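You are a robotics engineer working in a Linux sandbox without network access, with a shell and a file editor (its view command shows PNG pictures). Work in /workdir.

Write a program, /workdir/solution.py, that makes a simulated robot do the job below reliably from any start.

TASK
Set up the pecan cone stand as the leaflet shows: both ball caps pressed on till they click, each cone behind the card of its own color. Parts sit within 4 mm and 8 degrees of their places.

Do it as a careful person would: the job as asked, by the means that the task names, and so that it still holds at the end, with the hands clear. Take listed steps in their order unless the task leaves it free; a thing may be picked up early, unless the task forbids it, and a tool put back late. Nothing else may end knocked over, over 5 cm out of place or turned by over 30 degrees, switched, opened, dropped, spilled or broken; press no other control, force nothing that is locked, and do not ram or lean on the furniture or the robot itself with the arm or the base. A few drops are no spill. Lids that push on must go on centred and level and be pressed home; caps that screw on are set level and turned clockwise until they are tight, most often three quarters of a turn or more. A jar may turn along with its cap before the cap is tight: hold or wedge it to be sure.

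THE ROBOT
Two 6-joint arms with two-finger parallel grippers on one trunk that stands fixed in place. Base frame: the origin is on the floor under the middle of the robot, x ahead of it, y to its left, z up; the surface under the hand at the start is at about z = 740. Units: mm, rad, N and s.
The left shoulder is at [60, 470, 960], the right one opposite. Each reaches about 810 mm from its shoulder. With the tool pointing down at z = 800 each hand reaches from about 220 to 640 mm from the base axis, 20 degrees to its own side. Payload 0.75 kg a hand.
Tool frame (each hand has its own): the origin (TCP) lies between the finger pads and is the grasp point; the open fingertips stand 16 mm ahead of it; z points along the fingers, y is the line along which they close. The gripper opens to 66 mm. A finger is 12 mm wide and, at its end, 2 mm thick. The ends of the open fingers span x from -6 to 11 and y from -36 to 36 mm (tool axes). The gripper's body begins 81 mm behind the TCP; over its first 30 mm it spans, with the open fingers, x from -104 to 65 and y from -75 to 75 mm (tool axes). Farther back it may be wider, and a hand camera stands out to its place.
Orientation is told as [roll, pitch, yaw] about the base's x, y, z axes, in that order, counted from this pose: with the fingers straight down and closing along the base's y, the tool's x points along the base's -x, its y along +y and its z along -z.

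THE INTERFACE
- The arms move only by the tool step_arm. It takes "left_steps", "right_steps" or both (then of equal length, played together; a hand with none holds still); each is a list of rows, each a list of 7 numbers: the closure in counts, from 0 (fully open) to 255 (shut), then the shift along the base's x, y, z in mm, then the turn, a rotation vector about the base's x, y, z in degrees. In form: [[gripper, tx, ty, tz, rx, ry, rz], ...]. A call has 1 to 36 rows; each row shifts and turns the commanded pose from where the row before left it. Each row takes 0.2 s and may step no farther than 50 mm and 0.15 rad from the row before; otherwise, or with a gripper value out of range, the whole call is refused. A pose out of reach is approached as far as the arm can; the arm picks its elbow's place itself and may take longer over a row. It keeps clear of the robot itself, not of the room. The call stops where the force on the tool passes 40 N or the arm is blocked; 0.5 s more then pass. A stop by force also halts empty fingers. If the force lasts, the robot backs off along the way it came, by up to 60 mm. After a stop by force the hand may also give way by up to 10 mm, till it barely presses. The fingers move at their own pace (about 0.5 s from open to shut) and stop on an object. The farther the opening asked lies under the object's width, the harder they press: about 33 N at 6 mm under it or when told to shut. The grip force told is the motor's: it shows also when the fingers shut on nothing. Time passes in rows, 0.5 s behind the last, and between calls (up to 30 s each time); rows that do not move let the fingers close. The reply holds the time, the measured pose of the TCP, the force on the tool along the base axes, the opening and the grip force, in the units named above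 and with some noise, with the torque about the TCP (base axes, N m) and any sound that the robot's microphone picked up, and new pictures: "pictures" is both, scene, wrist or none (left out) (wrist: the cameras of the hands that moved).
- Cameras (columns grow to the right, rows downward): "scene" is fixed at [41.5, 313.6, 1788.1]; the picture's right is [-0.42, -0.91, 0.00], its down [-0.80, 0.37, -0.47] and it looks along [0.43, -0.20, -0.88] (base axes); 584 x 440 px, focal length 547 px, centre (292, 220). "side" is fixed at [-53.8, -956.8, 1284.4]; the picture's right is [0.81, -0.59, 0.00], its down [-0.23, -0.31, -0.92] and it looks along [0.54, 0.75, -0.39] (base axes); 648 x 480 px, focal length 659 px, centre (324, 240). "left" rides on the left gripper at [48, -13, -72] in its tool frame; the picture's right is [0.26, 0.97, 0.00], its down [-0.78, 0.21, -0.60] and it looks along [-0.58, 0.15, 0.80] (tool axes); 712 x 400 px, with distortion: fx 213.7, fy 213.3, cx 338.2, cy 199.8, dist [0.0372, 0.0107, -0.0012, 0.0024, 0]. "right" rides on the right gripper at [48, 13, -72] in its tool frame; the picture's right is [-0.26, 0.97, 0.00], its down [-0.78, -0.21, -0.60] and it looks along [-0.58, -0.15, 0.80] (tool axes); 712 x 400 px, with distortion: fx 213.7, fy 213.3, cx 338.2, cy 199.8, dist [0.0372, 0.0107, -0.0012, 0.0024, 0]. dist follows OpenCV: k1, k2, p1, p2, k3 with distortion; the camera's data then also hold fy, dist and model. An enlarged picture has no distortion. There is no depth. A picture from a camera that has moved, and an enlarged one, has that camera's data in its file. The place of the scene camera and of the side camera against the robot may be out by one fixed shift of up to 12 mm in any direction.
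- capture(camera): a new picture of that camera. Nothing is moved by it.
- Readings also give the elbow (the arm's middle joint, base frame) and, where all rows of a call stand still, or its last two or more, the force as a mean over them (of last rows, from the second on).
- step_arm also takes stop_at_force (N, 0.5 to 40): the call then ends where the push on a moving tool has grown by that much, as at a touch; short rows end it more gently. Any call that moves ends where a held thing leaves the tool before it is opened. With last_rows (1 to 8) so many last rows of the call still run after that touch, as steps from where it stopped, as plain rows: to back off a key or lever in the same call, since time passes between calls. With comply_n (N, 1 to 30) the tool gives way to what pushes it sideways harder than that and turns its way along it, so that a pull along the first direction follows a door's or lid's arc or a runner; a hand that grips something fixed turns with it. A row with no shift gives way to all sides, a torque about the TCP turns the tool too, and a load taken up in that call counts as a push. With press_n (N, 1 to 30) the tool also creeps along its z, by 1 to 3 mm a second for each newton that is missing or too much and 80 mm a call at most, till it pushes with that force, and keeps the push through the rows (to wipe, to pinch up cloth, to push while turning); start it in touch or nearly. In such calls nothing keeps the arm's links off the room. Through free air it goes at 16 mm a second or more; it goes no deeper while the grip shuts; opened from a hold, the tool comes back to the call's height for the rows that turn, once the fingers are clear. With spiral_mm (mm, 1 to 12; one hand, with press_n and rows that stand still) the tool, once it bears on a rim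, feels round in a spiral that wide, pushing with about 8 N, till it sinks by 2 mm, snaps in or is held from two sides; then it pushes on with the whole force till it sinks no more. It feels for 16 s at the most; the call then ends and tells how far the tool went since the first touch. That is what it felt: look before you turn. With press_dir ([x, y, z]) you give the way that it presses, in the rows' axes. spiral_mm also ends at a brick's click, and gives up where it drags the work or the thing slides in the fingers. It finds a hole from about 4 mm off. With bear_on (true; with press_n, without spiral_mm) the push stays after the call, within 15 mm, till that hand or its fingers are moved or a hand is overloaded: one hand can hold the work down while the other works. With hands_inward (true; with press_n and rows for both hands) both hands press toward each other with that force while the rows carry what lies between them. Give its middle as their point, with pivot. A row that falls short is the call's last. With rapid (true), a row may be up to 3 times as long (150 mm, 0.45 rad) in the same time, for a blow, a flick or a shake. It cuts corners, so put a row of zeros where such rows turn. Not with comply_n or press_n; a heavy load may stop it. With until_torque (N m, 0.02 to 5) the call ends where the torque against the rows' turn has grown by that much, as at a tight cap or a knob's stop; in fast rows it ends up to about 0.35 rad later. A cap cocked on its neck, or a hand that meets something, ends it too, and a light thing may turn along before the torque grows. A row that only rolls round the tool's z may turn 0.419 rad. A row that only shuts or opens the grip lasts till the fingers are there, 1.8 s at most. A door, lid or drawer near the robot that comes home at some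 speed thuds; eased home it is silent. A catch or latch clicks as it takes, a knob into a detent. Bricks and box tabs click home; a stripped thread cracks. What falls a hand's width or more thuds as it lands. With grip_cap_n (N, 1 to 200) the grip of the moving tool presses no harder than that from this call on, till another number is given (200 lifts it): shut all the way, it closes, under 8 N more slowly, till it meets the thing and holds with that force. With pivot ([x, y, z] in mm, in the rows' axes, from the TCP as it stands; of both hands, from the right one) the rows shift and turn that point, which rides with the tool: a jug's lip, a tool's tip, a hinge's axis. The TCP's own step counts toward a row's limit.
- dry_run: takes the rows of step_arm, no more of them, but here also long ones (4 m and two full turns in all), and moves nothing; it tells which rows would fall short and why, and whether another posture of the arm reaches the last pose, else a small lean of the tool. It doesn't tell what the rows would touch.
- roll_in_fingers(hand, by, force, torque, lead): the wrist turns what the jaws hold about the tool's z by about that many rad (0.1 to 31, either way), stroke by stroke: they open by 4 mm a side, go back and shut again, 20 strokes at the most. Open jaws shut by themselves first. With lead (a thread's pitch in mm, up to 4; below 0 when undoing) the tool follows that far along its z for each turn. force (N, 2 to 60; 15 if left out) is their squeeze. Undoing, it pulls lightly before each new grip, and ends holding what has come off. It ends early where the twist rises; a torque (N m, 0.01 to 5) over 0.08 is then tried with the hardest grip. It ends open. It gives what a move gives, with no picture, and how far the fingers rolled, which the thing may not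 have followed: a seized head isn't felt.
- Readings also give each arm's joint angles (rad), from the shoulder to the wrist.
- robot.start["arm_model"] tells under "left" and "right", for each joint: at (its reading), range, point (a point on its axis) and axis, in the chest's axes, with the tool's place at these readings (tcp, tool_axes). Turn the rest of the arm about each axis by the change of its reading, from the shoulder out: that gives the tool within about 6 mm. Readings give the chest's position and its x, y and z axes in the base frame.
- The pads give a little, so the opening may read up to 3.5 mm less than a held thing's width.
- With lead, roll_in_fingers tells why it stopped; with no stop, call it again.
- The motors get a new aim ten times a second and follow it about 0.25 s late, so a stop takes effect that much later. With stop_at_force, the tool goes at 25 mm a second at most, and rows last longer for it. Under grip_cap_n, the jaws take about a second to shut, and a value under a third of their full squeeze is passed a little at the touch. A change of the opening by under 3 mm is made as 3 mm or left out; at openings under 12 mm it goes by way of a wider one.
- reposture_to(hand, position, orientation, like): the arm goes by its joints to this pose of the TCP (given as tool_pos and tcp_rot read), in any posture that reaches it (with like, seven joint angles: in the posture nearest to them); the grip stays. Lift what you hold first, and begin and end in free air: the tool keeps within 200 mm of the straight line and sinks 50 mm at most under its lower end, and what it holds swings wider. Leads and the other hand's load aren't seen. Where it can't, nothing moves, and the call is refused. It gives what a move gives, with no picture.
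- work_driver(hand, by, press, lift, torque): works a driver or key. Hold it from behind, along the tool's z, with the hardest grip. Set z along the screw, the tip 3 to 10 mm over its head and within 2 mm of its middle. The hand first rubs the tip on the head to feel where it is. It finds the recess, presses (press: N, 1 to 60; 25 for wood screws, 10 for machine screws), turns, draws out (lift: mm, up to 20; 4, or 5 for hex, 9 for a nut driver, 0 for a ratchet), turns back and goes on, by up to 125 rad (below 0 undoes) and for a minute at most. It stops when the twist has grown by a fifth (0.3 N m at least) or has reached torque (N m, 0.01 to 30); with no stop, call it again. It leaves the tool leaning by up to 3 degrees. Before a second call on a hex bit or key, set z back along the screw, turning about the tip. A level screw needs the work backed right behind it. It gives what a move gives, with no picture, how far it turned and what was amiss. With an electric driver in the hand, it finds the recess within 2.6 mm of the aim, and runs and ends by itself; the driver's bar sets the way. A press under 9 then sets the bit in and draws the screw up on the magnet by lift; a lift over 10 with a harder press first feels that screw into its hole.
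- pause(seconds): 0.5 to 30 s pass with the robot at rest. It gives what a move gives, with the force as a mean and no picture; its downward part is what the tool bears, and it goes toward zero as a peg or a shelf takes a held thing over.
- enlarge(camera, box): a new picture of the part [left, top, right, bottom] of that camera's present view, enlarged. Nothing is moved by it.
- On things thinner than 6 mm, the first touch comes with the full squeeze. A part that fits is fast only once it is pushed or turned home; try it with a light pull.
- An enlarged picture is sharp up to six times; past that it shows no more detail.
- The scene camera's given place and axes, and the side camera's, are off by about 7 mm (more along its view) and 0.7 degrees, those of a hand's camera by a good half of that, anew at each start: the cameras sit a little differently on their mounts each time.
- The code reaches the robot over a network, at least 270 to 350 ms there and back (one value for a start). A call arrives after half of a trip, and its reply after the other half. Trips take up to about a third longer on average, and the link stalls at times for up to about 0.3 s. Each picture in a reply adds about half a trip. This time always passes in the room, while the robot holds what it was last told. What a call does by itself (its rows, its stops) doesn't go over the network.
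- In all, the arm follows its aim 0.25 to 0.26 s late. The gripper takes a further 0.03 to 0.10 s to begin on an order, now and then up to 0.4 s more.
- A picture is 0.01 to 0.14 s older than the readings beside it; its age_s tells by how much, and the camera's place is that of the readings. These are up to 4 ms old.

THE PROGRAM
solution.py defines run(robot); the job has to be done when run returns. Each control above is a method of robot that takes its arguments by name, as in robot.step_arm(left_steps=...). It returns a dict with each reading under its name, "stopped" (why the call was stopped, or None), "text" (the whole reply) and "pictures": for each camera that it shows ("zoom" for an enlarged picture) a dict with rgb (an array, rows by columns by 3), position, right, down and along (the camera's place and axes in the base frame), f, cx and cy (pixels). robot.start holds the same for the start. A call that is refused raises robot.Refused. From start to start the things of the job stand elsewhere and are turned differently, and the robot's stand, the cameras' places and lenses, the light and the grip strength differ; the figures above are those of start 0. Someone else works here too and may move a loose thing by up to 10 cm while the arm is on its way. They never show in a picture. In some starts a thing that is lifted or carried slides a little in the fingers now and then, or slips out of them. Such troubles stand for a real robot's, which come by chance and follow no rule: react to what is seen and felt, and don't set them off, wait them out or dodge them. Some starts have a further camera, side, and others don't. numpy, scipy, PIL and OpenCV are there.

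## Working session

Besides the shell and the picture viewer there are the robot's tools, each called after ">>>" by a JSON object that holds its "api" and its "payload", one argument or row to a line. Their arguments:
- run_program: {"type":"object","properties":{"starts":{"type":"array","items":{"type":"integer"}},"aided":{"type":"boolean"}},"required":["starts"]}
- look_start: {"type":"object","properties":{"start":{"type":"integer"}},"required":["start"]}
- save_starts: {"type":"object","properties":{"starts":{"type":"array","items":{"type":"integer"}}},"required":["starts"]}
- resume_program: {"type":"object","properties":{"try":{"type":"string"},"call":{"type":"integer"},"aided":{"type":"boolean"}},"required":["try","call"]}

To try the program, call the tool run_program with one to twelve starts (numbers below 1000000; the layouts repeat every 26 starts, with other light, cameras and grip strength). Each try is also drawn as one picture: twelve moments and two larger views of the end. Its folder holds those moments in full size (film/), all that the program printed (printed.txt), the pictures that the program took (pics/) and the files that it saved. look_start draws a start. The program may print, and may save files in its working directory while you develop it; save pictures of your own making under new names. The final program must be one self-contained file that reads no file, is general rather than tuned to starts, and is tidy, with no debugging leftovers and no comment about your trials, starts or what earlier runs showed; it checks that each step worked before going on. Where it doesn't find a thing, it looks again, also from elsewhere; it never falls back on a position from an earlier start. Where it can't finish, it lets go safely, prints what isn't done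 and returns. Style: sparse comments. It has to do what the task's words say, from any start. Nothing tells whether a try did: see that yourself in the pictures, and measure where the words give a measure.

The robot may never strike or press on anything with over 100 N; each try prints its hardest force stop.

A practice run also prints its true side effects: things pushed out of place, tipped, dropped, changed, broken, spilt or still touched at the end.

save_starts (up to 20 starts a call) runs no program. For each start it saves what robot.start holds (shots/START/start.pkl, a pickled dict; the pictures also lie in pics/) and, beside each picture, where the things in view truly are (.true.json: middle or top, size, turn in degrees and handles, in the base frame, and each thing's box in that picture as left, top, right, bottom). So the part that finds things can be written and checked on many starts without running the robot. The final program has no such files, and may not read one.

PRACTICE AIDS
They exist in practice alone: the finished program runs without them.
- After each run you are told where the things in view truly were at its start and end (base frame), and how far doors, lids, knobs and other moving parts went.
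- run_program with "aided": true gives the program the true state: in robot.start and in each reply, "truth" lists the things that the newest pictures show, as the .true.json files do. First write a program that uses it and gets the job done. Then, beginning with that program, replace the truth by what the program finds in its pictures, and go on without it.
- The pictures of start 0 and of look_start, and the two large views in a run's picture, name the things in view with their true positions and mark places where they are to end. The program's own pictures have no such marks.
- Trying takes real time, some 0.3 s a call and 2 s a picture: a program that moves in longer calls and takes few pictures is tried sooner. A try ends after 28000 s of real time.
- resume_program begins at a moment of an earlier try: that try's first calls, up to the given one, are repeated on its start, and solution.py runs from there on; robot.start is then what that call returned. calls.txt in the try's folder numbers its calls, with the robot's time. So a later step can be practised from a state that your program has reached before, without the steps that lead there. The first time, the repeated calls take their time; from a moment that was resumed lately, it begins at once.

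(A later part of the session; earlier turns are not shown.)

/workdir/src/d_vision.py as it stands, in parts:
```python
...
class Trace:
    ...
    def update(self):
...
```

```bash
cd /workdir; ls; cat dev/cfg.py; wc -l src/*; cat dev/mk.py; cat dev/drops.py; cat dev/t6.py
```

```text
dev
lay.py
mont.py
pics
runs
shots
solution.py
src
start0
DROPS={}
ONLY=()
NO_SIDE=(159,164,168)
   110 src/a_geom.py
   166 src/b_shape.py
   140 src/c_parts.py
   567 src/d_vision.py
   281 src/e_arm.py
   227 src/f_sight.py
   245 src/g_motion.py
   302 src/h_plan.py
   218 src/i_skill.py
   446 src/j_job.py
  2702 total
"""mk.py [test file] : builds solution.py from src (+ a development tail)"""
import glob,sys
src=''.join(open(f).read() for f in sorted(glob.glob('/workdir/src/[a-z]_*.py')))
if len(sys.argv)>1: src+='\n\nimport sys; sys.path.insert(0,"/workdir/dev")\n'+open(sys.argv[1]).read()
compile(src,'solution.py','exec'); open('/workdir/solution.py','w').write(src); print(len(src.splitlines()),'lines')
import numpy as np
def install(G,cfg,start,say):
    Job,Trouble,norm,SWEEP=G['Job'],G['Trouble'],G['norm'],G['SWEEP']
    drops=dict(cfg.get('DROPS',{}).get(start,{})); ONLY=cfg.get('ONLY',())
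    if isinstance(ONLY,dict): ONLY=ONLY.get(start,())
    def drop(arm):
        say('TEST DROP',arm.held,'from',arm.held.T[:3,3].round(0)); thing,arm.held=arm.held,None
        arm.set_fingers(min(arm.width+14,66)); arm.set_fingers(0); arm.held=thing; arm.least_width=np.inf
        raise Trouble(f'the {thing} slipped out (test)')
    put_up=Job.put_up
    def put_up2(self,arm,place):
        share=drops.pop(place.name,None)
        if share is None: return put_up(self,arm,place)
        if share==0: drop(arm)
        def sweep(route,speed=38.0):
            del arm.sweep
            d=np.r_[0,np.cumsum(norm(np.diff(route,axis=0)*SWEEP,axis=1))]; k=np.searchsorted(d,share*d[-1]*.999)
            q=route[k-1]+(route[k]-route[k-1])*(share*d[-1]-d[k-1])/(d[k]-d[k-1]); arm.sweep(list(route[:k])+[q]); drop(arm)
        arm.sweep=sweep
        return put_up(self,arm,place)
    Job.put_up=put_up2
    if ONLY:
        fill=Job.fill
        Job.fill=lambda s,p: fill(s,p) if any(w in p.name for w in ONLY) else True
        Job.inspect=lambda s: True
import hooks,drops,os,traceback,resource,re as _re
from hooks import say
_run=run
def run(robot):
    cfg={}; exec(open('/workdir/dev/cfg.py').read(),cfg)
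    start=int(_re.search(r'start(\d+)',os.getcwd()).group(1))
    open('cfg.py','w').write(open('/workdir/dev/cfg.py').read())
    if start in cfg.get('NO_SIDE',()): robot.start['pictures'].pop('side',None)
    robot=hooks.install(globals(),robot); hooks.trace(globals())
    for name in ('survey','bring_base','fill','inspect','recover'):
        def wrapped(self,*a,f=getattr(Job,name),name=name):
            r=f(self,*a); hooks.checkpoint(self,getattr(a[0],'name',name) if a else name); return r
        setattr(Job,name,wrapped)
    drops.install(globals(),cfg,start,say)
    try: _run(robot)
    except Exception: say(traceback.format_exc()); print('CRASH',traceback.format_exc()[-200:])
    say('END rss',resource.getrusage(resource.RUSAGE_SELF).ru_maxrss//1024)
```

```bash
cd /workdir; cat src/j_job.py
```

```text
# ---------------------------------------------------------------- the job

# for each kind: how deep it goes onto or into its place, how well it has to be lined up, and its play when there
FITS = {"board": (10, 0.8, spread((0.4, 0.5, 0.3), (0.2, 0.6, 0.3))),
        "shelf": (22, 1.0, spread((0.8, 0.5, 0.4), (0.3, 0.2, 0.3))),
        "cap": (12, 0.9, spread((0.8, 0.6, 1.0), 0.1)),
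        "cone": (73, 1.0, spread((0.8, 0.8, 1.0), (2.0, 2.0, 0.1))),
        "post": (12, 0.9, spread((0.8, 0.6, 0.5), (0.6, 0.6, 0.1))),
        "sign": (14, 1.0, spread((1.2, 0.8, 0.5), (1.0, 0.2, 0.4))),
        "card": (7, 0.8, spread((0.4, 0.4, 0.7), (2.5, 0.5, 0.5)))}
# the cones leave no room for the hand right above a card, so it goes in leaning forward, till the slot has pried it
# somewhat upright in the fingers, and drops the last bit
CARD_LEAN, CARD_PRY, CARD_DROP = rad(13), rad(4.5), 3.0
# the parts that may be laid elsewhere when they are in the way
MOVABLE = "shelf", "cap", "cone"


class Place:
    """Where a part belongs: on a point of one or two parts that are put up before it."""

    def __init__(self, name, kind, paint, *bearers):
        self.name, self.kind, self.paint, self.bearers, self.thing = name, kind, paint, bearers, None
        self.seat = at(*np.mean([apply(place.seat, point) for place, point in bearers], 0)) if bearers else np.eye(4)
        self.ground = bearers[0][0].ground if bearers else self

    def goal(self):
        points = [apply(place.thing.T, point) for place, point in self.bearers]
        along = points[1] - points[0] if len(points) == 2 else self.bearers[0][0].thing.T[:3, 0]
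        return at(*np.mean(points, 0), np.arctan2(along[1], along[0]))

    def entry(self):
        return self.goal() @ pose(rx(CARD_LEAN), CARD_DROP * Z) if self.kind == "card" else self.goal()

    def surroundings(self):
        return surroundings(Thing(self.kind, T=raised(self.goal(), FITS[self.kind][0] / 2)), 30)

    def holds(self, thing, slack=1.0):
        """Whether a thing sits well in this place."""
        point, lean = (np.array([0, 0, 5.0]), 9) if self.kind == "card" else (thing.shape.middle, 5)
        off = norm(apply(thing.T, point) - apply(self.goal(), point))
        high = abs(apply(thing.T, thing.shape.ends)[:, 2] - self.goal()[2, 3]).max()
        return off < 3.2 * slack and high < 2.8 * slack and (deg(tilt_of(thing.T)) < lean * slack or self.kind == "cap")


def leaflet_steps():
    """The base, and the places in the order of the leaflet."""
    base, ends = Place("base", "base", None), (("left", -END), ("right", END))
    rows = [(paint, COLOURS[paint]) for paint in ("blue", "green", "red")]
    boards = [Place(f"{end} end board", "board", None, (base, (u, 14, 6))) for end, u in ends]
    on_boards = lambda name, kind, point: [Place(f"{end} {name}", kind, None, (board, point))
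                                           for (end, _), board in zip(ends, boards)]
    front = Place("front shelf", "shelf", None, *((board, (0, -36, 82)) for board in boards))
    back = Place("back shelf", "shelf", None, *((board, (0, 36, 110)) for board in boards))
    caps, posts = on_boards("ball cap", "cap", (0, -36, 92)), on_boards("sign post", "post", (0, 36, 120))
    cones = lambda row, shelf: [Place(f"{paint} {row} cone", "cone", paint, (shelf, (u, 0, -63))) for paint, u in rows]
    sign = Place("sign", "sign", None, *((post, (0, 0, 71)) for post in posts))
    cards = [Place(f"{paint} card", "card", paint, (base, (u, -72, 6))) for paint, u in rows]
    return base, [*boards[::-1], front, back, *caps, *cones("back", back), *posts, sign, *cones("front", front), *cards]


class Job(Handler):
    def __init__(self, robot):
        super().__init__(robot)
        self.ground, self.places = leaflet_steps()
        self.troubles = 0

    @property
    def base(self):
        return self.ground.thing

    def left_at(self, place):
        return [t for t in self.things if t.on is self.base and t.seat is place.seat]

    def parts_for(self, place):
        """The parts that may be taken up for a place: the one that sits badly there, or else the loose ones."""
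        if any(other.thing for other in self.places for bearer, _ in other.bearers if bearer is place):
            return []
        used = [t for t in self.family(self.base) if not t.fallen] + [other.thing for other in self.places]
        return self.left_at(place) or [t for t in self.all(place.kind, place.paint) if t not in used and self.family(t) == [t]]

    def site_cost(self, poses):
        """How hard it would be to put the stand up with its base at each of the poses."""
        rack = self.all("rack")[0]
        near = min(self.arms.values(), key=lambda arm: norm(shoulder(arm.side) - rack.middle))
        overhang = self.edge - footprint(self.base, poses)[..., 0].min(1)
        costs = np.where((overhang < 55) & (poses[:, 0, 3] < 480), np.maximum(overhang, 0) / 60, np.inf)
        for place in self.places:
            if place.kind in ("board", "card", "shelf", "sign") and np.isfinite(costs).any():
                arm, grips, ok = near if place.kind in ("board", "card") else self.other(near), LIFTS[place.kind], costs < 9
                costs[ok] += Stances(self, arm, None, poses[ok] @ place.seat, grips, grips.rise).best.min(1)
                costs[~ok] = np.inf
        return costs

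    def bring_base(self):
        """Does the next move that gets the base to where both arms can work on it; tells whether it is there."""
        self.empty_hands()
        if not self.all("base") or not self.all("rack"):
            raise Trouble("the base or the rack of parts isn't to be found")
        self.ground.thing = self.all("base")[0]
        movable = [t for t in self.things if t.kind in MOVABLE]
        way = self.way_over_table(self.base, self.site_cost, movable)
        if way is None:
            raise Trouble("there is no way to get the base within reach")
        if len(way) == 1:
            return True
        prints = footprint(self.base, way[1:])
        blocking = [t for t in movable if floor_room(prints, [t]).min() < 10]
        if blocking and not self.move_aside(blocking, way[-1], [Thing("base", T=T) for T in way]):
            raise Trouble(f"the {blocking[0]} can't be got out of the way of the base")
        if not blocking and not self.slide(self.base, way):
            raise Trouble("there is no hold to slide the base by")
        return False

    def move_aside(self, things, site, keep_clear):
        """Lays one of the things where it can be got to the base at site later on; tells whether it could."""
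        plans = []
        for thing in [self.family(t)[-1] for t in things]:
            place = next(p for p in self.places[::-1] if p.kind == thing.kind and p.paint in (None, thing.paint))
            stops, ends = self.stops(thing, keep_clear=keep_clear), self.stances(thing, [site @ place.seat])
            plans.append((self.by_table(self.starts(thing), stops, ends), thing))
        plan, thing = min(plans, key=lambda some: some[0][0])
        return self.shift(thing, LIFTS[thing.kind], plan) or any(self.make_handy(t, None) for _, t in plans)

    def fill(self, place):
        """Does the next move that gets a part to its place; tells whether it is there."""
        if self.base not in self.things:
            raise Trouble("the stand isn't to be found")
        for thing, *_ in self.lost:
            if thing.fallen and thing.kind == place.kind and self.troubles < 3:
                raise Trouble(f"the {thing} isn't to be found")
        holders = lambda: [arm for arm in self.arms.values() if arm.held]
        if len(holders()) != 1 or self.troubles % 2 == 0:
            self.empty_hands()
            if place.kind == "card":
                self.name_cards()
            if self.already_there(place):
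                return True
            parts = self.parts_for(place)
            astray = [t for t in parts if t.fallen or toppled(t)]
            free = all(gap(t, Thing(place.kind, T=place.goal()), 1) > 0 for t in astray)
            if not (self.fetch(astray, place) or free and self.fetch([t for t in parts if t not in astray], place)):
                raise Trouble(f"no part can be got to the place of the {place.name}")
        return any(self.put_up(arm, place) for arm in holders())

    def name_cards(self):
        """Tells the cards apart by the hues in which they show; one that has hardly shown is looked at first."""
        cards = [card for card in self.all("card") if not card.paint]
        for card, turn, arm in product(cards, (-90, 90), self.arms.values()):
            if sum(map(len, card.tones)) < 120:
                heading = deg(yaw_of(card.T)) + turn
                with suppress(Trouble):
                    self.travel(arm, pointing(card.middle + rz(rad(heading)) @ [-90, 0, 130], heading))
                    self.look([arm.name], surroundings(card, 60), {card: 2})
        hues = {card: np.median(np.vstack([np.zeros(3), *card.tones]), 0) for card in cards}
        for paint, tint in (("red", Y), ("blue", Z), ("green", -Y - Z))[:len(hues)]:
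            card = max(hues, key=lambda card: hues[card] @ tint)
            card.paint = paint
            del hues[card]

    def already_there(self, place):
        """Has a close look at what was left at a place or fell into it; tells whether that sits well."""
        for thing in self.all(place.kind, place.paint):
            if thing.fallen and place.holds(thing, 1.5):
                self.leave(thing, place)
        for thing in self.left_at(place):
            stances = self.stances(thing, [place.entry()])
            cost, arm, hold, _ = self.direct(stances, stances)
            if cost < np.inf:
                arm.set_fingers(LIFTS[thing.kind].opening)
                self.travel(arm, raised(place.entry() @ hold, LIFTS[thing.kind].rise))
                if self.settle(arm, place, thing):
                    return True
        return False

    def ends(self, thing, place, grips=None):
        return self.stances(thing, [place.entry()], grips, FITS[place.kind][0] + 8)

    def fetch(self, parts, place):
        """Gets one of the parts into a hand that can put it in its place, or a step nearer to that; tells whether it could."""
        plans = [(*self.direct(self.starts(t, grips), self.ends(t, place, grips)), t, grips) for t in parts for grips in lifts(t)]
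        if any(plan[0] < np.inf for plan in plans):
            _, arm, hold, _, thing, grips = min(plans, key=lambda plan: plan[0])
            self.take(arm, thing, hold, grips)
            return True
        ways = self.pass_on, self.turn_round, self.clear_away, self.reach_for, self.make_handy
        return any(way(thing, place) for way in (*ways[::1 if self.troubles < 4 else -1], self.make_room) for thing in parts)

    def pass_on(self, thing, place):
        """Takes a thing up and hands it to the other arm."""
        return any(self.relay(thing, self.starts(thing, grips), self.ends(thing, place)) for grips in lifts(thing))

    def turn_round(self, thing, place):
        """Lays a thing down where it can be taken with a hold that suits its place."""
        plan = lambda grips: self.by_table(self.starts(thing, grips), self.stops(thing, grips), self.ends(thing, place, grips))
        return thing.kind != "card" and any(self.shift(thing, grips, plan(grips)) for grips in lifts(thing))

    def clear_away(self, thing, place):
        """Lays a thing that has fallen awkwardly flat on a free part of the table, within reach of the arm that needs it."""
        if not (thing.fallen or toppled(thing)):
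            return False
        poses, extra = self.free_spots(thing)
        ends = self.ends(thing, place)[::-1 if toppled(thing) else 1]
        extra += np.min([some.best.min(1) + end.least() for some, end in zip(self.stances(thing, poses, lifts(thing)[0]), ends)], 0)
        plan = lambda grips: self.direct(self.starts(thing, grips), self.stances(thing, poses, grips, extra=extra))
        return any(self.shift(thing, grips, plan(grips)) for grips in lifts(thing) + SPARE.get(thing.kind, []))

    def reach_for(self, thing, place):
        """Tips a far sign into the fingers of one arm and hands it to the other."""
        if thing.kind != "sign" or toppled(thing):
            return False
        options = [(self.stances(thing, [thing.T @ tip], FAR_OFF, slant=0.9), tip) for tip in TIPS]
        options.sort(key=lambda option: min(some.best.min() for some in option[0]))
        ends = self.ends(thing, place)
        return any(self.relay(thing, starts, ends, tip) for starts, tip in options)

    def make_handy(self, thing, _):
        """Slides a thing that lies too far off or too close to the robot to be lifted."""
        def worth(poses):
            costs = np.min([some.best.min(1) for some in self.stances(thing, poses)], 0)
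            return np.where(footprint(thing, poses)[..., 0].min(1) > PLATFORM + 65, 3 * costs, np.inf)

        if thing.kind not in SLIDES or thing.on is not None or thing.fallen or toppled(thing):
            return False
        way = self.way_over_table(thing, worth)
        return way is not None and self.slide(thing, way)

    def make_room(self, thing, _):
        """Lays the nearest of the loose parts round a thing elsewhere."""
        loose = [t for t in self.things if t.kind in MOVABLE and t is not thing and (t.on is None or t.fallen)]
        near = sorted((t for t in loose if gap(t, thing, 70) < 70), key=lambda t: gap(t, thing, 70))
        return any(self.move_aside([t], self.base.T, [body(0.0, 0.0, surroundings(thing, 60))]) for t in near)

    def put_up(self, arm, place):
        thing, ground, (depth, tolerance, _) = arm.held, place.ground.thing, FITS[place.kind]
        thing.berths.append(place.goal())
        self.best_stance(arm, [place.entry()], depth + 8)
        tool = lambda height: raised(place.entry(), height) @ inv(arm.grip)
        self.travel(arm, tool(depth + 15))
        self.watch_held(arm, place.surroundings(), [ground])
        if self.crowding(arm, thing, tool(0), arm.grips, 0) == np.inf:
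            raise Trouble(f"the {thing} sits awkwardly in the fingers")
        if place.kind == "cone":
            depth = 25
            arm.move(tool(depth + 20), speed=8)
        ends = lambda: apply(arm.grip, thing.shape.ends)
        under = lambda height: arm.miss(tool(height), ends())[:, 2]
        look = lambda: self.watch_held(arm, place.surroundings(), [ground], 2, thorough=attempt > 2)
        arm.snapped = entered = False
        for attempt in range(18):
            self.line_up(arm, lambda: tool(depth + 3), ends(), tolerance, look=look if entered or attempt % 3 == 0 else None)
            arm.move(tool(depth - (4.5 if place.kind == "card" else 6)), speed=2.5)
            entered = under(depth).min() > 2.2
            if entered and self.seat(arm, place, look):
                break
            for _ in range(3):
                arm.move(raised(arm.T, 3 + max(under(depth + 3).max(), 3)), speed=4)
                if under(depth + 3).max() < 0:
                    break
        else:
            raise Trouble(f"the {thing} doesn't go in")
        self.leave(thing, place)
        self.let_go(arm)
        thing.fast = place.kind == "cap" and arm.snapped
        return self.settle(arm, place, thing)

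    def leave(self, thing, place):
        depth, _, play = FITS[place.kind]
        thing.sit(place.ground.thing, place.seat, play, (0, 0, depth))
        thing.rest = 0
        if place.kind in ("cap", "card"):
            thing.T = place.goal()

    def seat(self, arm, place, look):
        """Takes a part that has entered its place on down; tells whether it may be let go."""
        thing, goal = arm.held, place.goal()
        if place.kind == "cone":
            arm.move(raised(goal, 1) @ inv(arm.grip), speed=5)
            return True
        if place.kind == "card":
            pried = arm.grip @ twist(np.r_[0, 0, 0, -CARD_PRY * X], thing.pivot)
            arm.move(raised(place.entry(), -1) @ pose(rx(-CARD_PRY)) @ inv(pried), speed=3)
            look()
            return place.holds(thing, 2.8)
        arm.move(raised(goal, -2) @ inv(arm.grip), speed=5)
        if place.kind == "cap":
            if arm.snapped or place.holds(thing, 1.15) and self.press_home(arm, (9, 13, 16, 19)):
                return True
            # if the hand has gone deeper than the cap can, the fingers have slid
            arm.hold(thing, inv(arm.T) @ raised(thing.T, max(goal[2, 3] - thing.T[2, 3], 0)))
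            look()
            # a cap that is half way down its peg rights itself when it is let go
            off = thing.middle - apply(place.goal(), thing.shape.middle)
            return norm(off[:2]) < 5 and -3.5 < off[2] < 7
        for force in (4, 7, 11):
            arm.push(force, force, force, 0, 0)
            if thing.T[2, 3] < goal[2, 3] + 1:
                break
        look()
        return place.holds(thing, 1.3)

    def settle(self, arm, place, thing):
        """Looks at a part that was left at its place, and presses a cap that hasn't clicked; tells whether it sits well."""
        sure, = self.look([arm.name, *self.fixed], place.surroundings(), {thing: 3})
        if sure < 0.45 and not thing.fast:
            if sure < 0.3:
                self.lose(thing)
            raise Trouble(f"the {thing} isn't to be seen at its place")
        if place.kind == "cap" and not thing.fast:
            self.press_cap(arm, place, thing)
        if thing.fast or place.holds(thing):
            place.thing = thing
        return place.thing is not None

    def press_home(self, arm, forces):
        """Bears down harder and harder till a cap snaps on, or the fingers slide; tells whether it snapped."""
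        lowest = arm.T[2, 3] - 4.5
        with suppress(Trouble):
            for force in forces:
                if arm.snapped or arm.T[2, 3] < lowest or arm.load > 26:
                    break
                arm.push(force, force, force)
        arm.push(0, 0)
        return arm.snapped

    def press_cap(self, arm, place, cap):
        """Presses a cap that sits on its peg with the tips of the fingers."""
        arm.set_fingers(7)
        arm.snapped, R = False, arm.T[:3, :3]
        tool = lambda height: pose(R, apply(place.goal(), (0, 0, 23 + height)) - R @ TIP)
        for _ in range(3):
            self.line_up(arm, lambda: tool(7), [TIP], 1.0)
            arm.move(tool(-1), speed=2.5)
            self.press_home(arm, (9, 13, 16, 19, 22))
            arm.move(raised(arm.T, 25), speed=10)
            cap.fast = arm.snapped
            self.sight([arm.name, *self.fixed], place.surroundings(), {cap: 3, self.base: 3})
            if cap.fast or not place.holds(cap):
                break

    def set_aside(self, arm):
        """Lays the held thing on the table; what doesn't stand by itself goes back into the rack."""
        thing, rack = arm.held, Place("rack", "rack", None)
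        if thing.kind in ("board", "card") and not toppled(thing) and self.all("rack"):
            rack.thing = self.all("rack")[0]
            self.put_up(arm, Place("rack", thing.kind, thing.paint, (rack, thing.home)))
        else:
            poses, extra = self.free_spots(thing)
            self.lay(arm, self.best_stance(arm, poses, 0, extra))

    def put_down(self, arm):
        """Lowers the held thing onto a free part of the table, however it sits in the fingers."""
        thing, T = arm.held, self.parks[arm.name]
        P = apply(T, np.vstack([apply(arm.grip, thing.shape.wires), TIP]))
        for spot in self.free_spots(thing)[0][::50]:
            with suppress(Trouble):
                if arm.held and not arm.has_dropped:
                    self.travel(arm, at(*spot[:2, 3] - P[:, :2].mean(0), TABLE + 25 - P[:, 2].min()) @ T)
                    arm.move(raised(arm.T, -23), speed=4)
                    self.lose(thing)
                    self.let_go(arm)

    def empty_hands(self):
        for arm in [arm for arm in self.arms.values() if arm.held]:
            try:
                self.set_aside(arm)
            except Trouble:
                self.back_off(arm)
                if arm.held:
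                    self.put_down(arm)
                raise

    def persist(self, move, *arguments):
        """Repeats a move, recovering from what goes wrong, till it tells that its step is done."""
        self.troubles, self.setbacks, upset = 0, [], False
        for _ in range(20):
            try:
                if upset:
                    self.recover(self.troubles - 1)
                upset = False
                if move(*arguments):
                    return
            except (Trouble, self.robot.Refused) as trouble:
                print(f"{trouble}; looking again")
                self.troubles, upset = self.troubles + 1, True
                self.setbacks += [arm.T for arm in self.arms.values()]
                if self.troubles > 8:
                    raise
        raise Trouble("many moves led nowhere")

    def inspect(self):
        """Looks the stand over from its front, and frees the places whose parts are amiss; tells whether none is."""
        arm = min(self.arms.values(), key=lambda arm: apply(inv(self.base.T), shoulder(arm.side))[1])
        self.park(self.other(arm))
        toward = deg(yaw_of(self.base.T)) + 90
        for back, height, lean in ((380, 250, 60), (330, 270, 55), (260, 250, 45), (160, 260, 20)):
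            with suppress(Trouble):
                self.travel(arm, pointing(apply(self.base.T, (0, -back, height)), toward, lean, toward))
                break
        P = round_about(self.base.T[:3, 3], 130, 245)
        views = [self.snap(camera, P) for camera in (arm.name, *self.fixed)]
        self.park(arm)
        views += [self.snap(camera, P) for camera in self.fixed]
        self.fit(views, {self.base: 2})
        amiss = []
        for place in self.places:
            thing = place.thing
            others = [t for t in self.things if t is not thing]
            sure = support([Trace(view, [thing], others) for view in views])
            if not place.holds(thing, 1.2) if sure > 0.4 else share_shown(views, [thing], others) > 0.3:
                amiss.append(place)
        for place in amiss:
            print(f"the {place.name} seems out of place")
            place.thing = None
        return not amiss

    def assemble(self):
        self.persist(self.survey)
        self.persist(self.bring_base)
        for _ in range(3):
            for place in self.places:
                if not place.thing:
                    self.persist(self.fill, place)
            if self.inspect():
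                return

    def stand_down(self):
        """Lets go of everything and gets the hands clear."""
        for move in (self.back_off, self.set_aside, self.put_down, self.park):
            for arm in self.arms.values():
                if arm.held or move in (self.back_off, self.park):
                    with suppress(Trouble, self.robot.Refused):
                        move(arm)


def run(robot):
    job = Job(robot)
    try:
        job.assemble()
    except (Trouble, robot.Refused) as trouble:
        print(f"giving up: {trouble}")
        job.stand_down()
    undone = [place.name for place in job.places if not place.thing]
    undone += [f"the click of the {p.name}" for p in job.places if p.kind == "cap" and p.thing and not p.thing.fast]
    print("not done: " + ", ".join(undone) if undone else "the stand is set up")
```

```bash
cd /workdir; cat > dev/cfg.py <<'E'
DROPS={154:{'left ball cap':0},155:{'right ball cap':.3},157:{'left ball cap':.6},158:{'right ball cap':.9},
159:{'left sign post':0},160:{'right sign post':.3},161:{'left sign post':.6},162:{'right sign post':.9},
164:{'sign':0},166:{'sign':.3},168:{'sign':.6},171:{'sign':.9}}
ONLY={s:('board','front shelf','cap') for s in (154,155,157,158)}
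ONLY.update({s:('board','back shelf','post') for s in (159,160,161,162)})
ONLY.update({s:('board','back shelf','post','sign') for s in (164,166,168,171)})
NO_SIDE=(159,164,168)
E
python3 dev/mk.py dev/t6.py; rm -rf /tmp/src_039; cp -r src /tmp/src_039; cat src/i_skill.py
```

```text
2722 lines


# ---------------------------------------------------------------- handling

# how far the hand may run ahead of a thing that it slides
LEAD = np.array([7, 7, 0, 0, 0, rad(5)])


def surroundings(thing, margin):
    P = apply(thing.T, np.vstack(thing.shape.corners))
    return np.array(slices(np.c_[P.min(0) - margin, P.max(0) + margin]))


class Handler(Planner):
    """Takes things up, passes them on, slides them and lays them down."""

    def sight(self, cameras, P, focus, thorough=False):
        for thing, sure in zip(focus, self.look(cameras, P, focus, thorough)):
            if sure < 0.45:
                raise Trouble(f"the {thing} isn't to be seen where it should be")

    def make_sure_of(self, thing, arm, point):
        """Has a close look at a thing that is about to be taken at a point, and at its neighbours."""
        close = self.snap(arm.name, np.vstack([round_about(point, 65), surroundings(thing, 25)]))
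        sure, = self.fit([close], {thing: 5})
        wide = [self.snap(camera, round_about(thing.middle, 210)) for camera in self.fixed]
        for moved in self.review([close, *wide], thing):
            raise Trouble(f"the {moved} isn't where it was")
        if sure < 0.45:
            raise Trouble(f"the {thing} isn't to be seen where it should be")

    def line_up(self, arm, target, points, tolerance, onward=10, look=None):
        """Brings points that ride with the tool over their places; look, on the way, puts the target right."""
        for attempt in range(6):
            arm.descend(target(), onward, (0.7, 0.45, 0.33)[min(attempt, 2)])
            miss = arm.miss(target(), points)
            if look and attempt == 0:
                look()
            elif norm(miss[:, :2], axis=1).max() < tolerance * (1 + 0.2 * attempt) and abs(miss[:, 2]).max() < 1.5:
                return

    def grasp(self, arm, thing, hold, grips):
        arm.set_fingers(grips.opening)
        above = lambda: raised(thing.T @ hold, grips.rise)
        self.travel(arm, above())
        self.make_sure_of(thing, arm, apply(thing.T @ hold, TIP))
        goal = aim = raised(thing.T @ hold, -grips.sink)
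        leeway = {"sign": 1.7, "cone": 1.4}.get(thing.kind, 1.0)
        for tolerance in (2.2, 3, 4):
            self.line_up(arm, above, [TIP], leeway, grips.rise)
            arm.move(aim, speed=8)
            miss = arm.miss(goal, TIP)
            if norm(miss) < tolerance * leeway:
                if thing.shape.radius > 100:
                    # the fingers wouldn't notice if a long thing had been moved along itself meanwhile
                    self.make_sure_of(thing, arm, apply(arm.T, TIP))
                return self.shut_on(arm, thing, hold, grips)
            if norm(miss) > 7 * leeway:
                break
            aim = at(*np.clip(0.5 * miss, -2.5, 2.5)) @ goal
            arm.move(above(), speed=10)
        raise Trouble(f"the fingers don't get down round the {thing}")

    def shut_on(self, arm, thing, hold, grips):
        if arm.load > 8 and not grips.sink:
            arm.move(raised(arm.T, 1.5))
        slip = untwist(inv(arm.T) @ thing.T @ hold, TIP) * [1, 0, 1, 0, 1, 0]
        arm.set_fingers(0, grips.force)
        if not max(grips.width - 4.5, 0.2) < arm.width < grips.width + 3:
            raise Trouble(f"the fingers missed the {thing}")
        arm.grips, arm.least_width = grips, 0.7 * arm.width - 0.2
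        arm.hold(thing, twist(slip, TIP) @ inv(hold))

    def take(self, arm, thing, hold, grips, tip=UPRIGHT):
        thing.berths = [thing.T]
        self.grasp(arm, thing, tip @ hold, grips)
        arm.hold(thing, arm.grip @ tip)
        arm.move(raised(arm.T, 13), speed=4)
        arm.move(raised(arm.T, grips.rise - 10), speed=10)

    def let_go(self, arm):
        arm.held = None
        arm.set_fingers(arm.grips.opening)
        arm.move(raised(arm.T, arm.grips.rise), speed=10)

    def shift(self, thing, grips, plan):
        """Takes a thing to the stop that a plan gives, if there is one; tells whether there was."""
        cost, arm, hold, stop = plan
        if cost < np.inf:
            self.take(arm, thing, hold, grips)
            self.lay(arm, stop)
        return cost < np.inf

    def best_stance(self, arm, poses, rise, extra=0.0):
        """Of these poses for the held thing and of the turns that leave it looking the same, takes the handiest."""
        grips = copy(arm.grips)
        grips.poses, grips.costs = inv(arm.grip)[None], np.zeros(1)
        stances = Stances(self, arm, arm.held, poses, grips, max(rise, grips.rise), extra)
        if stances.least() == np.inf:
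            raise Trouble(f"the {arm.held} sits awkwardly in the fingers")
        p = stances.best.argmin()
        arm.hold(arm.held, inv(stances.hold(p, 0)))
        return poses[p]

    def watch_held(self, arm, P, others=(), play=3, thorough=False):
        self.sight([arm.name, *self.fixed], P, dict.fromkeys([arm.held, *others], play), thorough)

    def lay(self, arm, T):
        thing = arm.held
        self.best_stance(arm, [T], 0)
        tool = lambda height: raised(T, height) @ inv(arm.grip)
        self.travel(arm, tool(25))
        P = surroundings(Thing(thing.kind, T=T), 35)
        self.watch_held(arm, P)
        self.line_up(arm, lambda: tool(12), [TIP], 2.0)
        arm.move(tool(-2), speed=4)
        thing.T, thing.on = T, None
        for under in self.all(thing.kind):
            if norm(T[:3, 3] - raised(under.T, 10)[:3, 3]) < 15 and T[2, 3] > under.T[2, 3] + 5:
                thing.sit(under, inv(under.T) @ raised(at(*T[:2, 3], TABLE, yaw_of(T)), 10), sliding(1.5, 0.8))
        self.let_go(arm)
        self.sight([arm.name], P, {thing: 5})

    def back_off(self, arm):
        """Gets a hand clear of what it was working on; it keeps what it has lifted."""
        thing = arm.held
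        if arm.has_dropped:
            self.lose(thing)
            arm.held = None
        elif thing and thing.kind in SLIDES and thing.T[2, 3] < TABLE + 4:
            thing.T, thing.on, arm.held = at(*thing.T[:2, 3], TABLE, yaw_of(thing.T)), None, None
        if arm.closure == 255 and not arm.held:
            arm.set_fingers(arm.width + 8)
        if arm.T[2, 3] < 1000:
            arm.sweep([arm.q, self.above(arm, arm.q, arm.T[2, 3] + 45)], speed=8)

    def recover(self, attempt):
        """Gets both hands out of the way, and looks where everything is."""
        arms = sorted(self.arms.values(), key=lambda arm: arm.held is not None)
        for arm in arms:
            self.back_off(arm)
        for arm in 2 * arms:
            with suppress(Trouble):
                if arm.has_dropped:
                    self.back_off(arm)
                self.park(arm)
        views = [view for camera in (["scene"] if attempt % 2 else self.fixed) for view in self.overview(camera)]
        turn = (0, 70, -70)[attempt % 3]
        self.gather(views)
        self.look_about(views, turn)
        if self.review(views):
            self.gather(views)
            self.look_about(views, turn)

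    def relay(self, thing, starts, ends, tip=UPRIGHT):
        """Takes a thing up and hands it to the other arm, if that gets it to its end; tells whether it does."""
        cost, arm, hold, meeting, holds = self.by_hand(thing, starts, ends)
        if cost < np.inf:
            self.take(arm, thing, hold, starts[0].grips, tip)
            self.hand_over(arm, meeting, holds)
        return cost < np.inf

    def hand_over(self, giver, T, holds):
        """Takes the held thing to T, where the other hand takes it over."""
        thing, taker, grips = giver.held, self.other(giver), giver.grips
        given, taken = holds
        turn = min(grips.turns, key=lambda turn: norm(turn @ inv(giver.grip) - given))
        giver.hold(thing, giver.grip @ inv(turn))
        self.travel(giver, T @ inv(giver.grip))
        taker.set_fingers(LIFTS[thing.kind].opening)
        before = lambda: backed(thing.T @ taken, 45)
        self.travel(taker, before(), giving_way=False)
        P = round_about(thing.middle, 130)
        self.sight([taker.name, giver.name], P, {thing: 3})
        self.line_up(taker, before, [TIP], 1.5)
        taker.move(thing.T @ taken, speed=8)
        with suppress(Trouble):
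            # this is stopped if it pulls the thing out of the giver's fingers, which does no harm
            taker.set_fingers(0, LIFTS[thing.kind].force)
        self.shut_on(taker, thing, taken, LIFTS[thing.kind])
        giver.held, thing.rest = None, 0
        giver.set_fingers(grips.opening)
        giver.move(backed(giver.T, 60), speed=12)
        self.park(giver)

    def slide(self, thing, way):
        """Slides a thing along as much of the way as one hold allows; tells whether there is one."""
        grips = SLIDES[thing.kind]
        options = self.stances(thing, way, grips)
        while True:
            costs = np.array([stances.best for stances in options])
            lasting = np.isfinite(costs.cumsum(1))
            gains = np.where(lasting, 1 - 0.25 * np.minimum(costs, 3), 0).sum(1)
            k, g = np.unravel_index(gains.argmax(), gains.shape)
            count = lasting[k, :, g].sum()
            if count < 2:
                return False
            if all(options[k].confirm(p, g) for p in range(count)):
                break
        arm = options[k].arm
        self.grasp(arm, thing, grips.poses[g], grips)
        lead = np.zeros(6)
        for first in range(1, count, 3):
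            part = way[first:min(first + 3, count)]
            arm.move(*(twist(lead, T[:3, 3]) @ T @ inv(arm.grip) for T in part), speed=8)
            self.set_level(arm, thing)
            lead = np.clip(0.5 * lead + 0.7 * untwist(part[-1] @ inv(thing.T), thing.T[:3, 3]), -LEAD, LEAD)
        arm.move(arm.T)
        thing.on = None
        self.let_go(arm)
        self.sight([arm.name, "scene"], surroundings(thing, 20), {thing: 5})
        return True

    def set_level(self, arm, thing):
        """Looks where a thing has got to that is held but lies on the table."""
        thing.T, thing.on, arm.held = at(*thing.T[:2, 3], TABLE, yaw_of(thing.T)), None, None
        self.sight([arm.name, "scene"], surroundings(thing, 20), {thing: 10})
        arm.hold(thing, inv(arm.T) @ thing.T)
```

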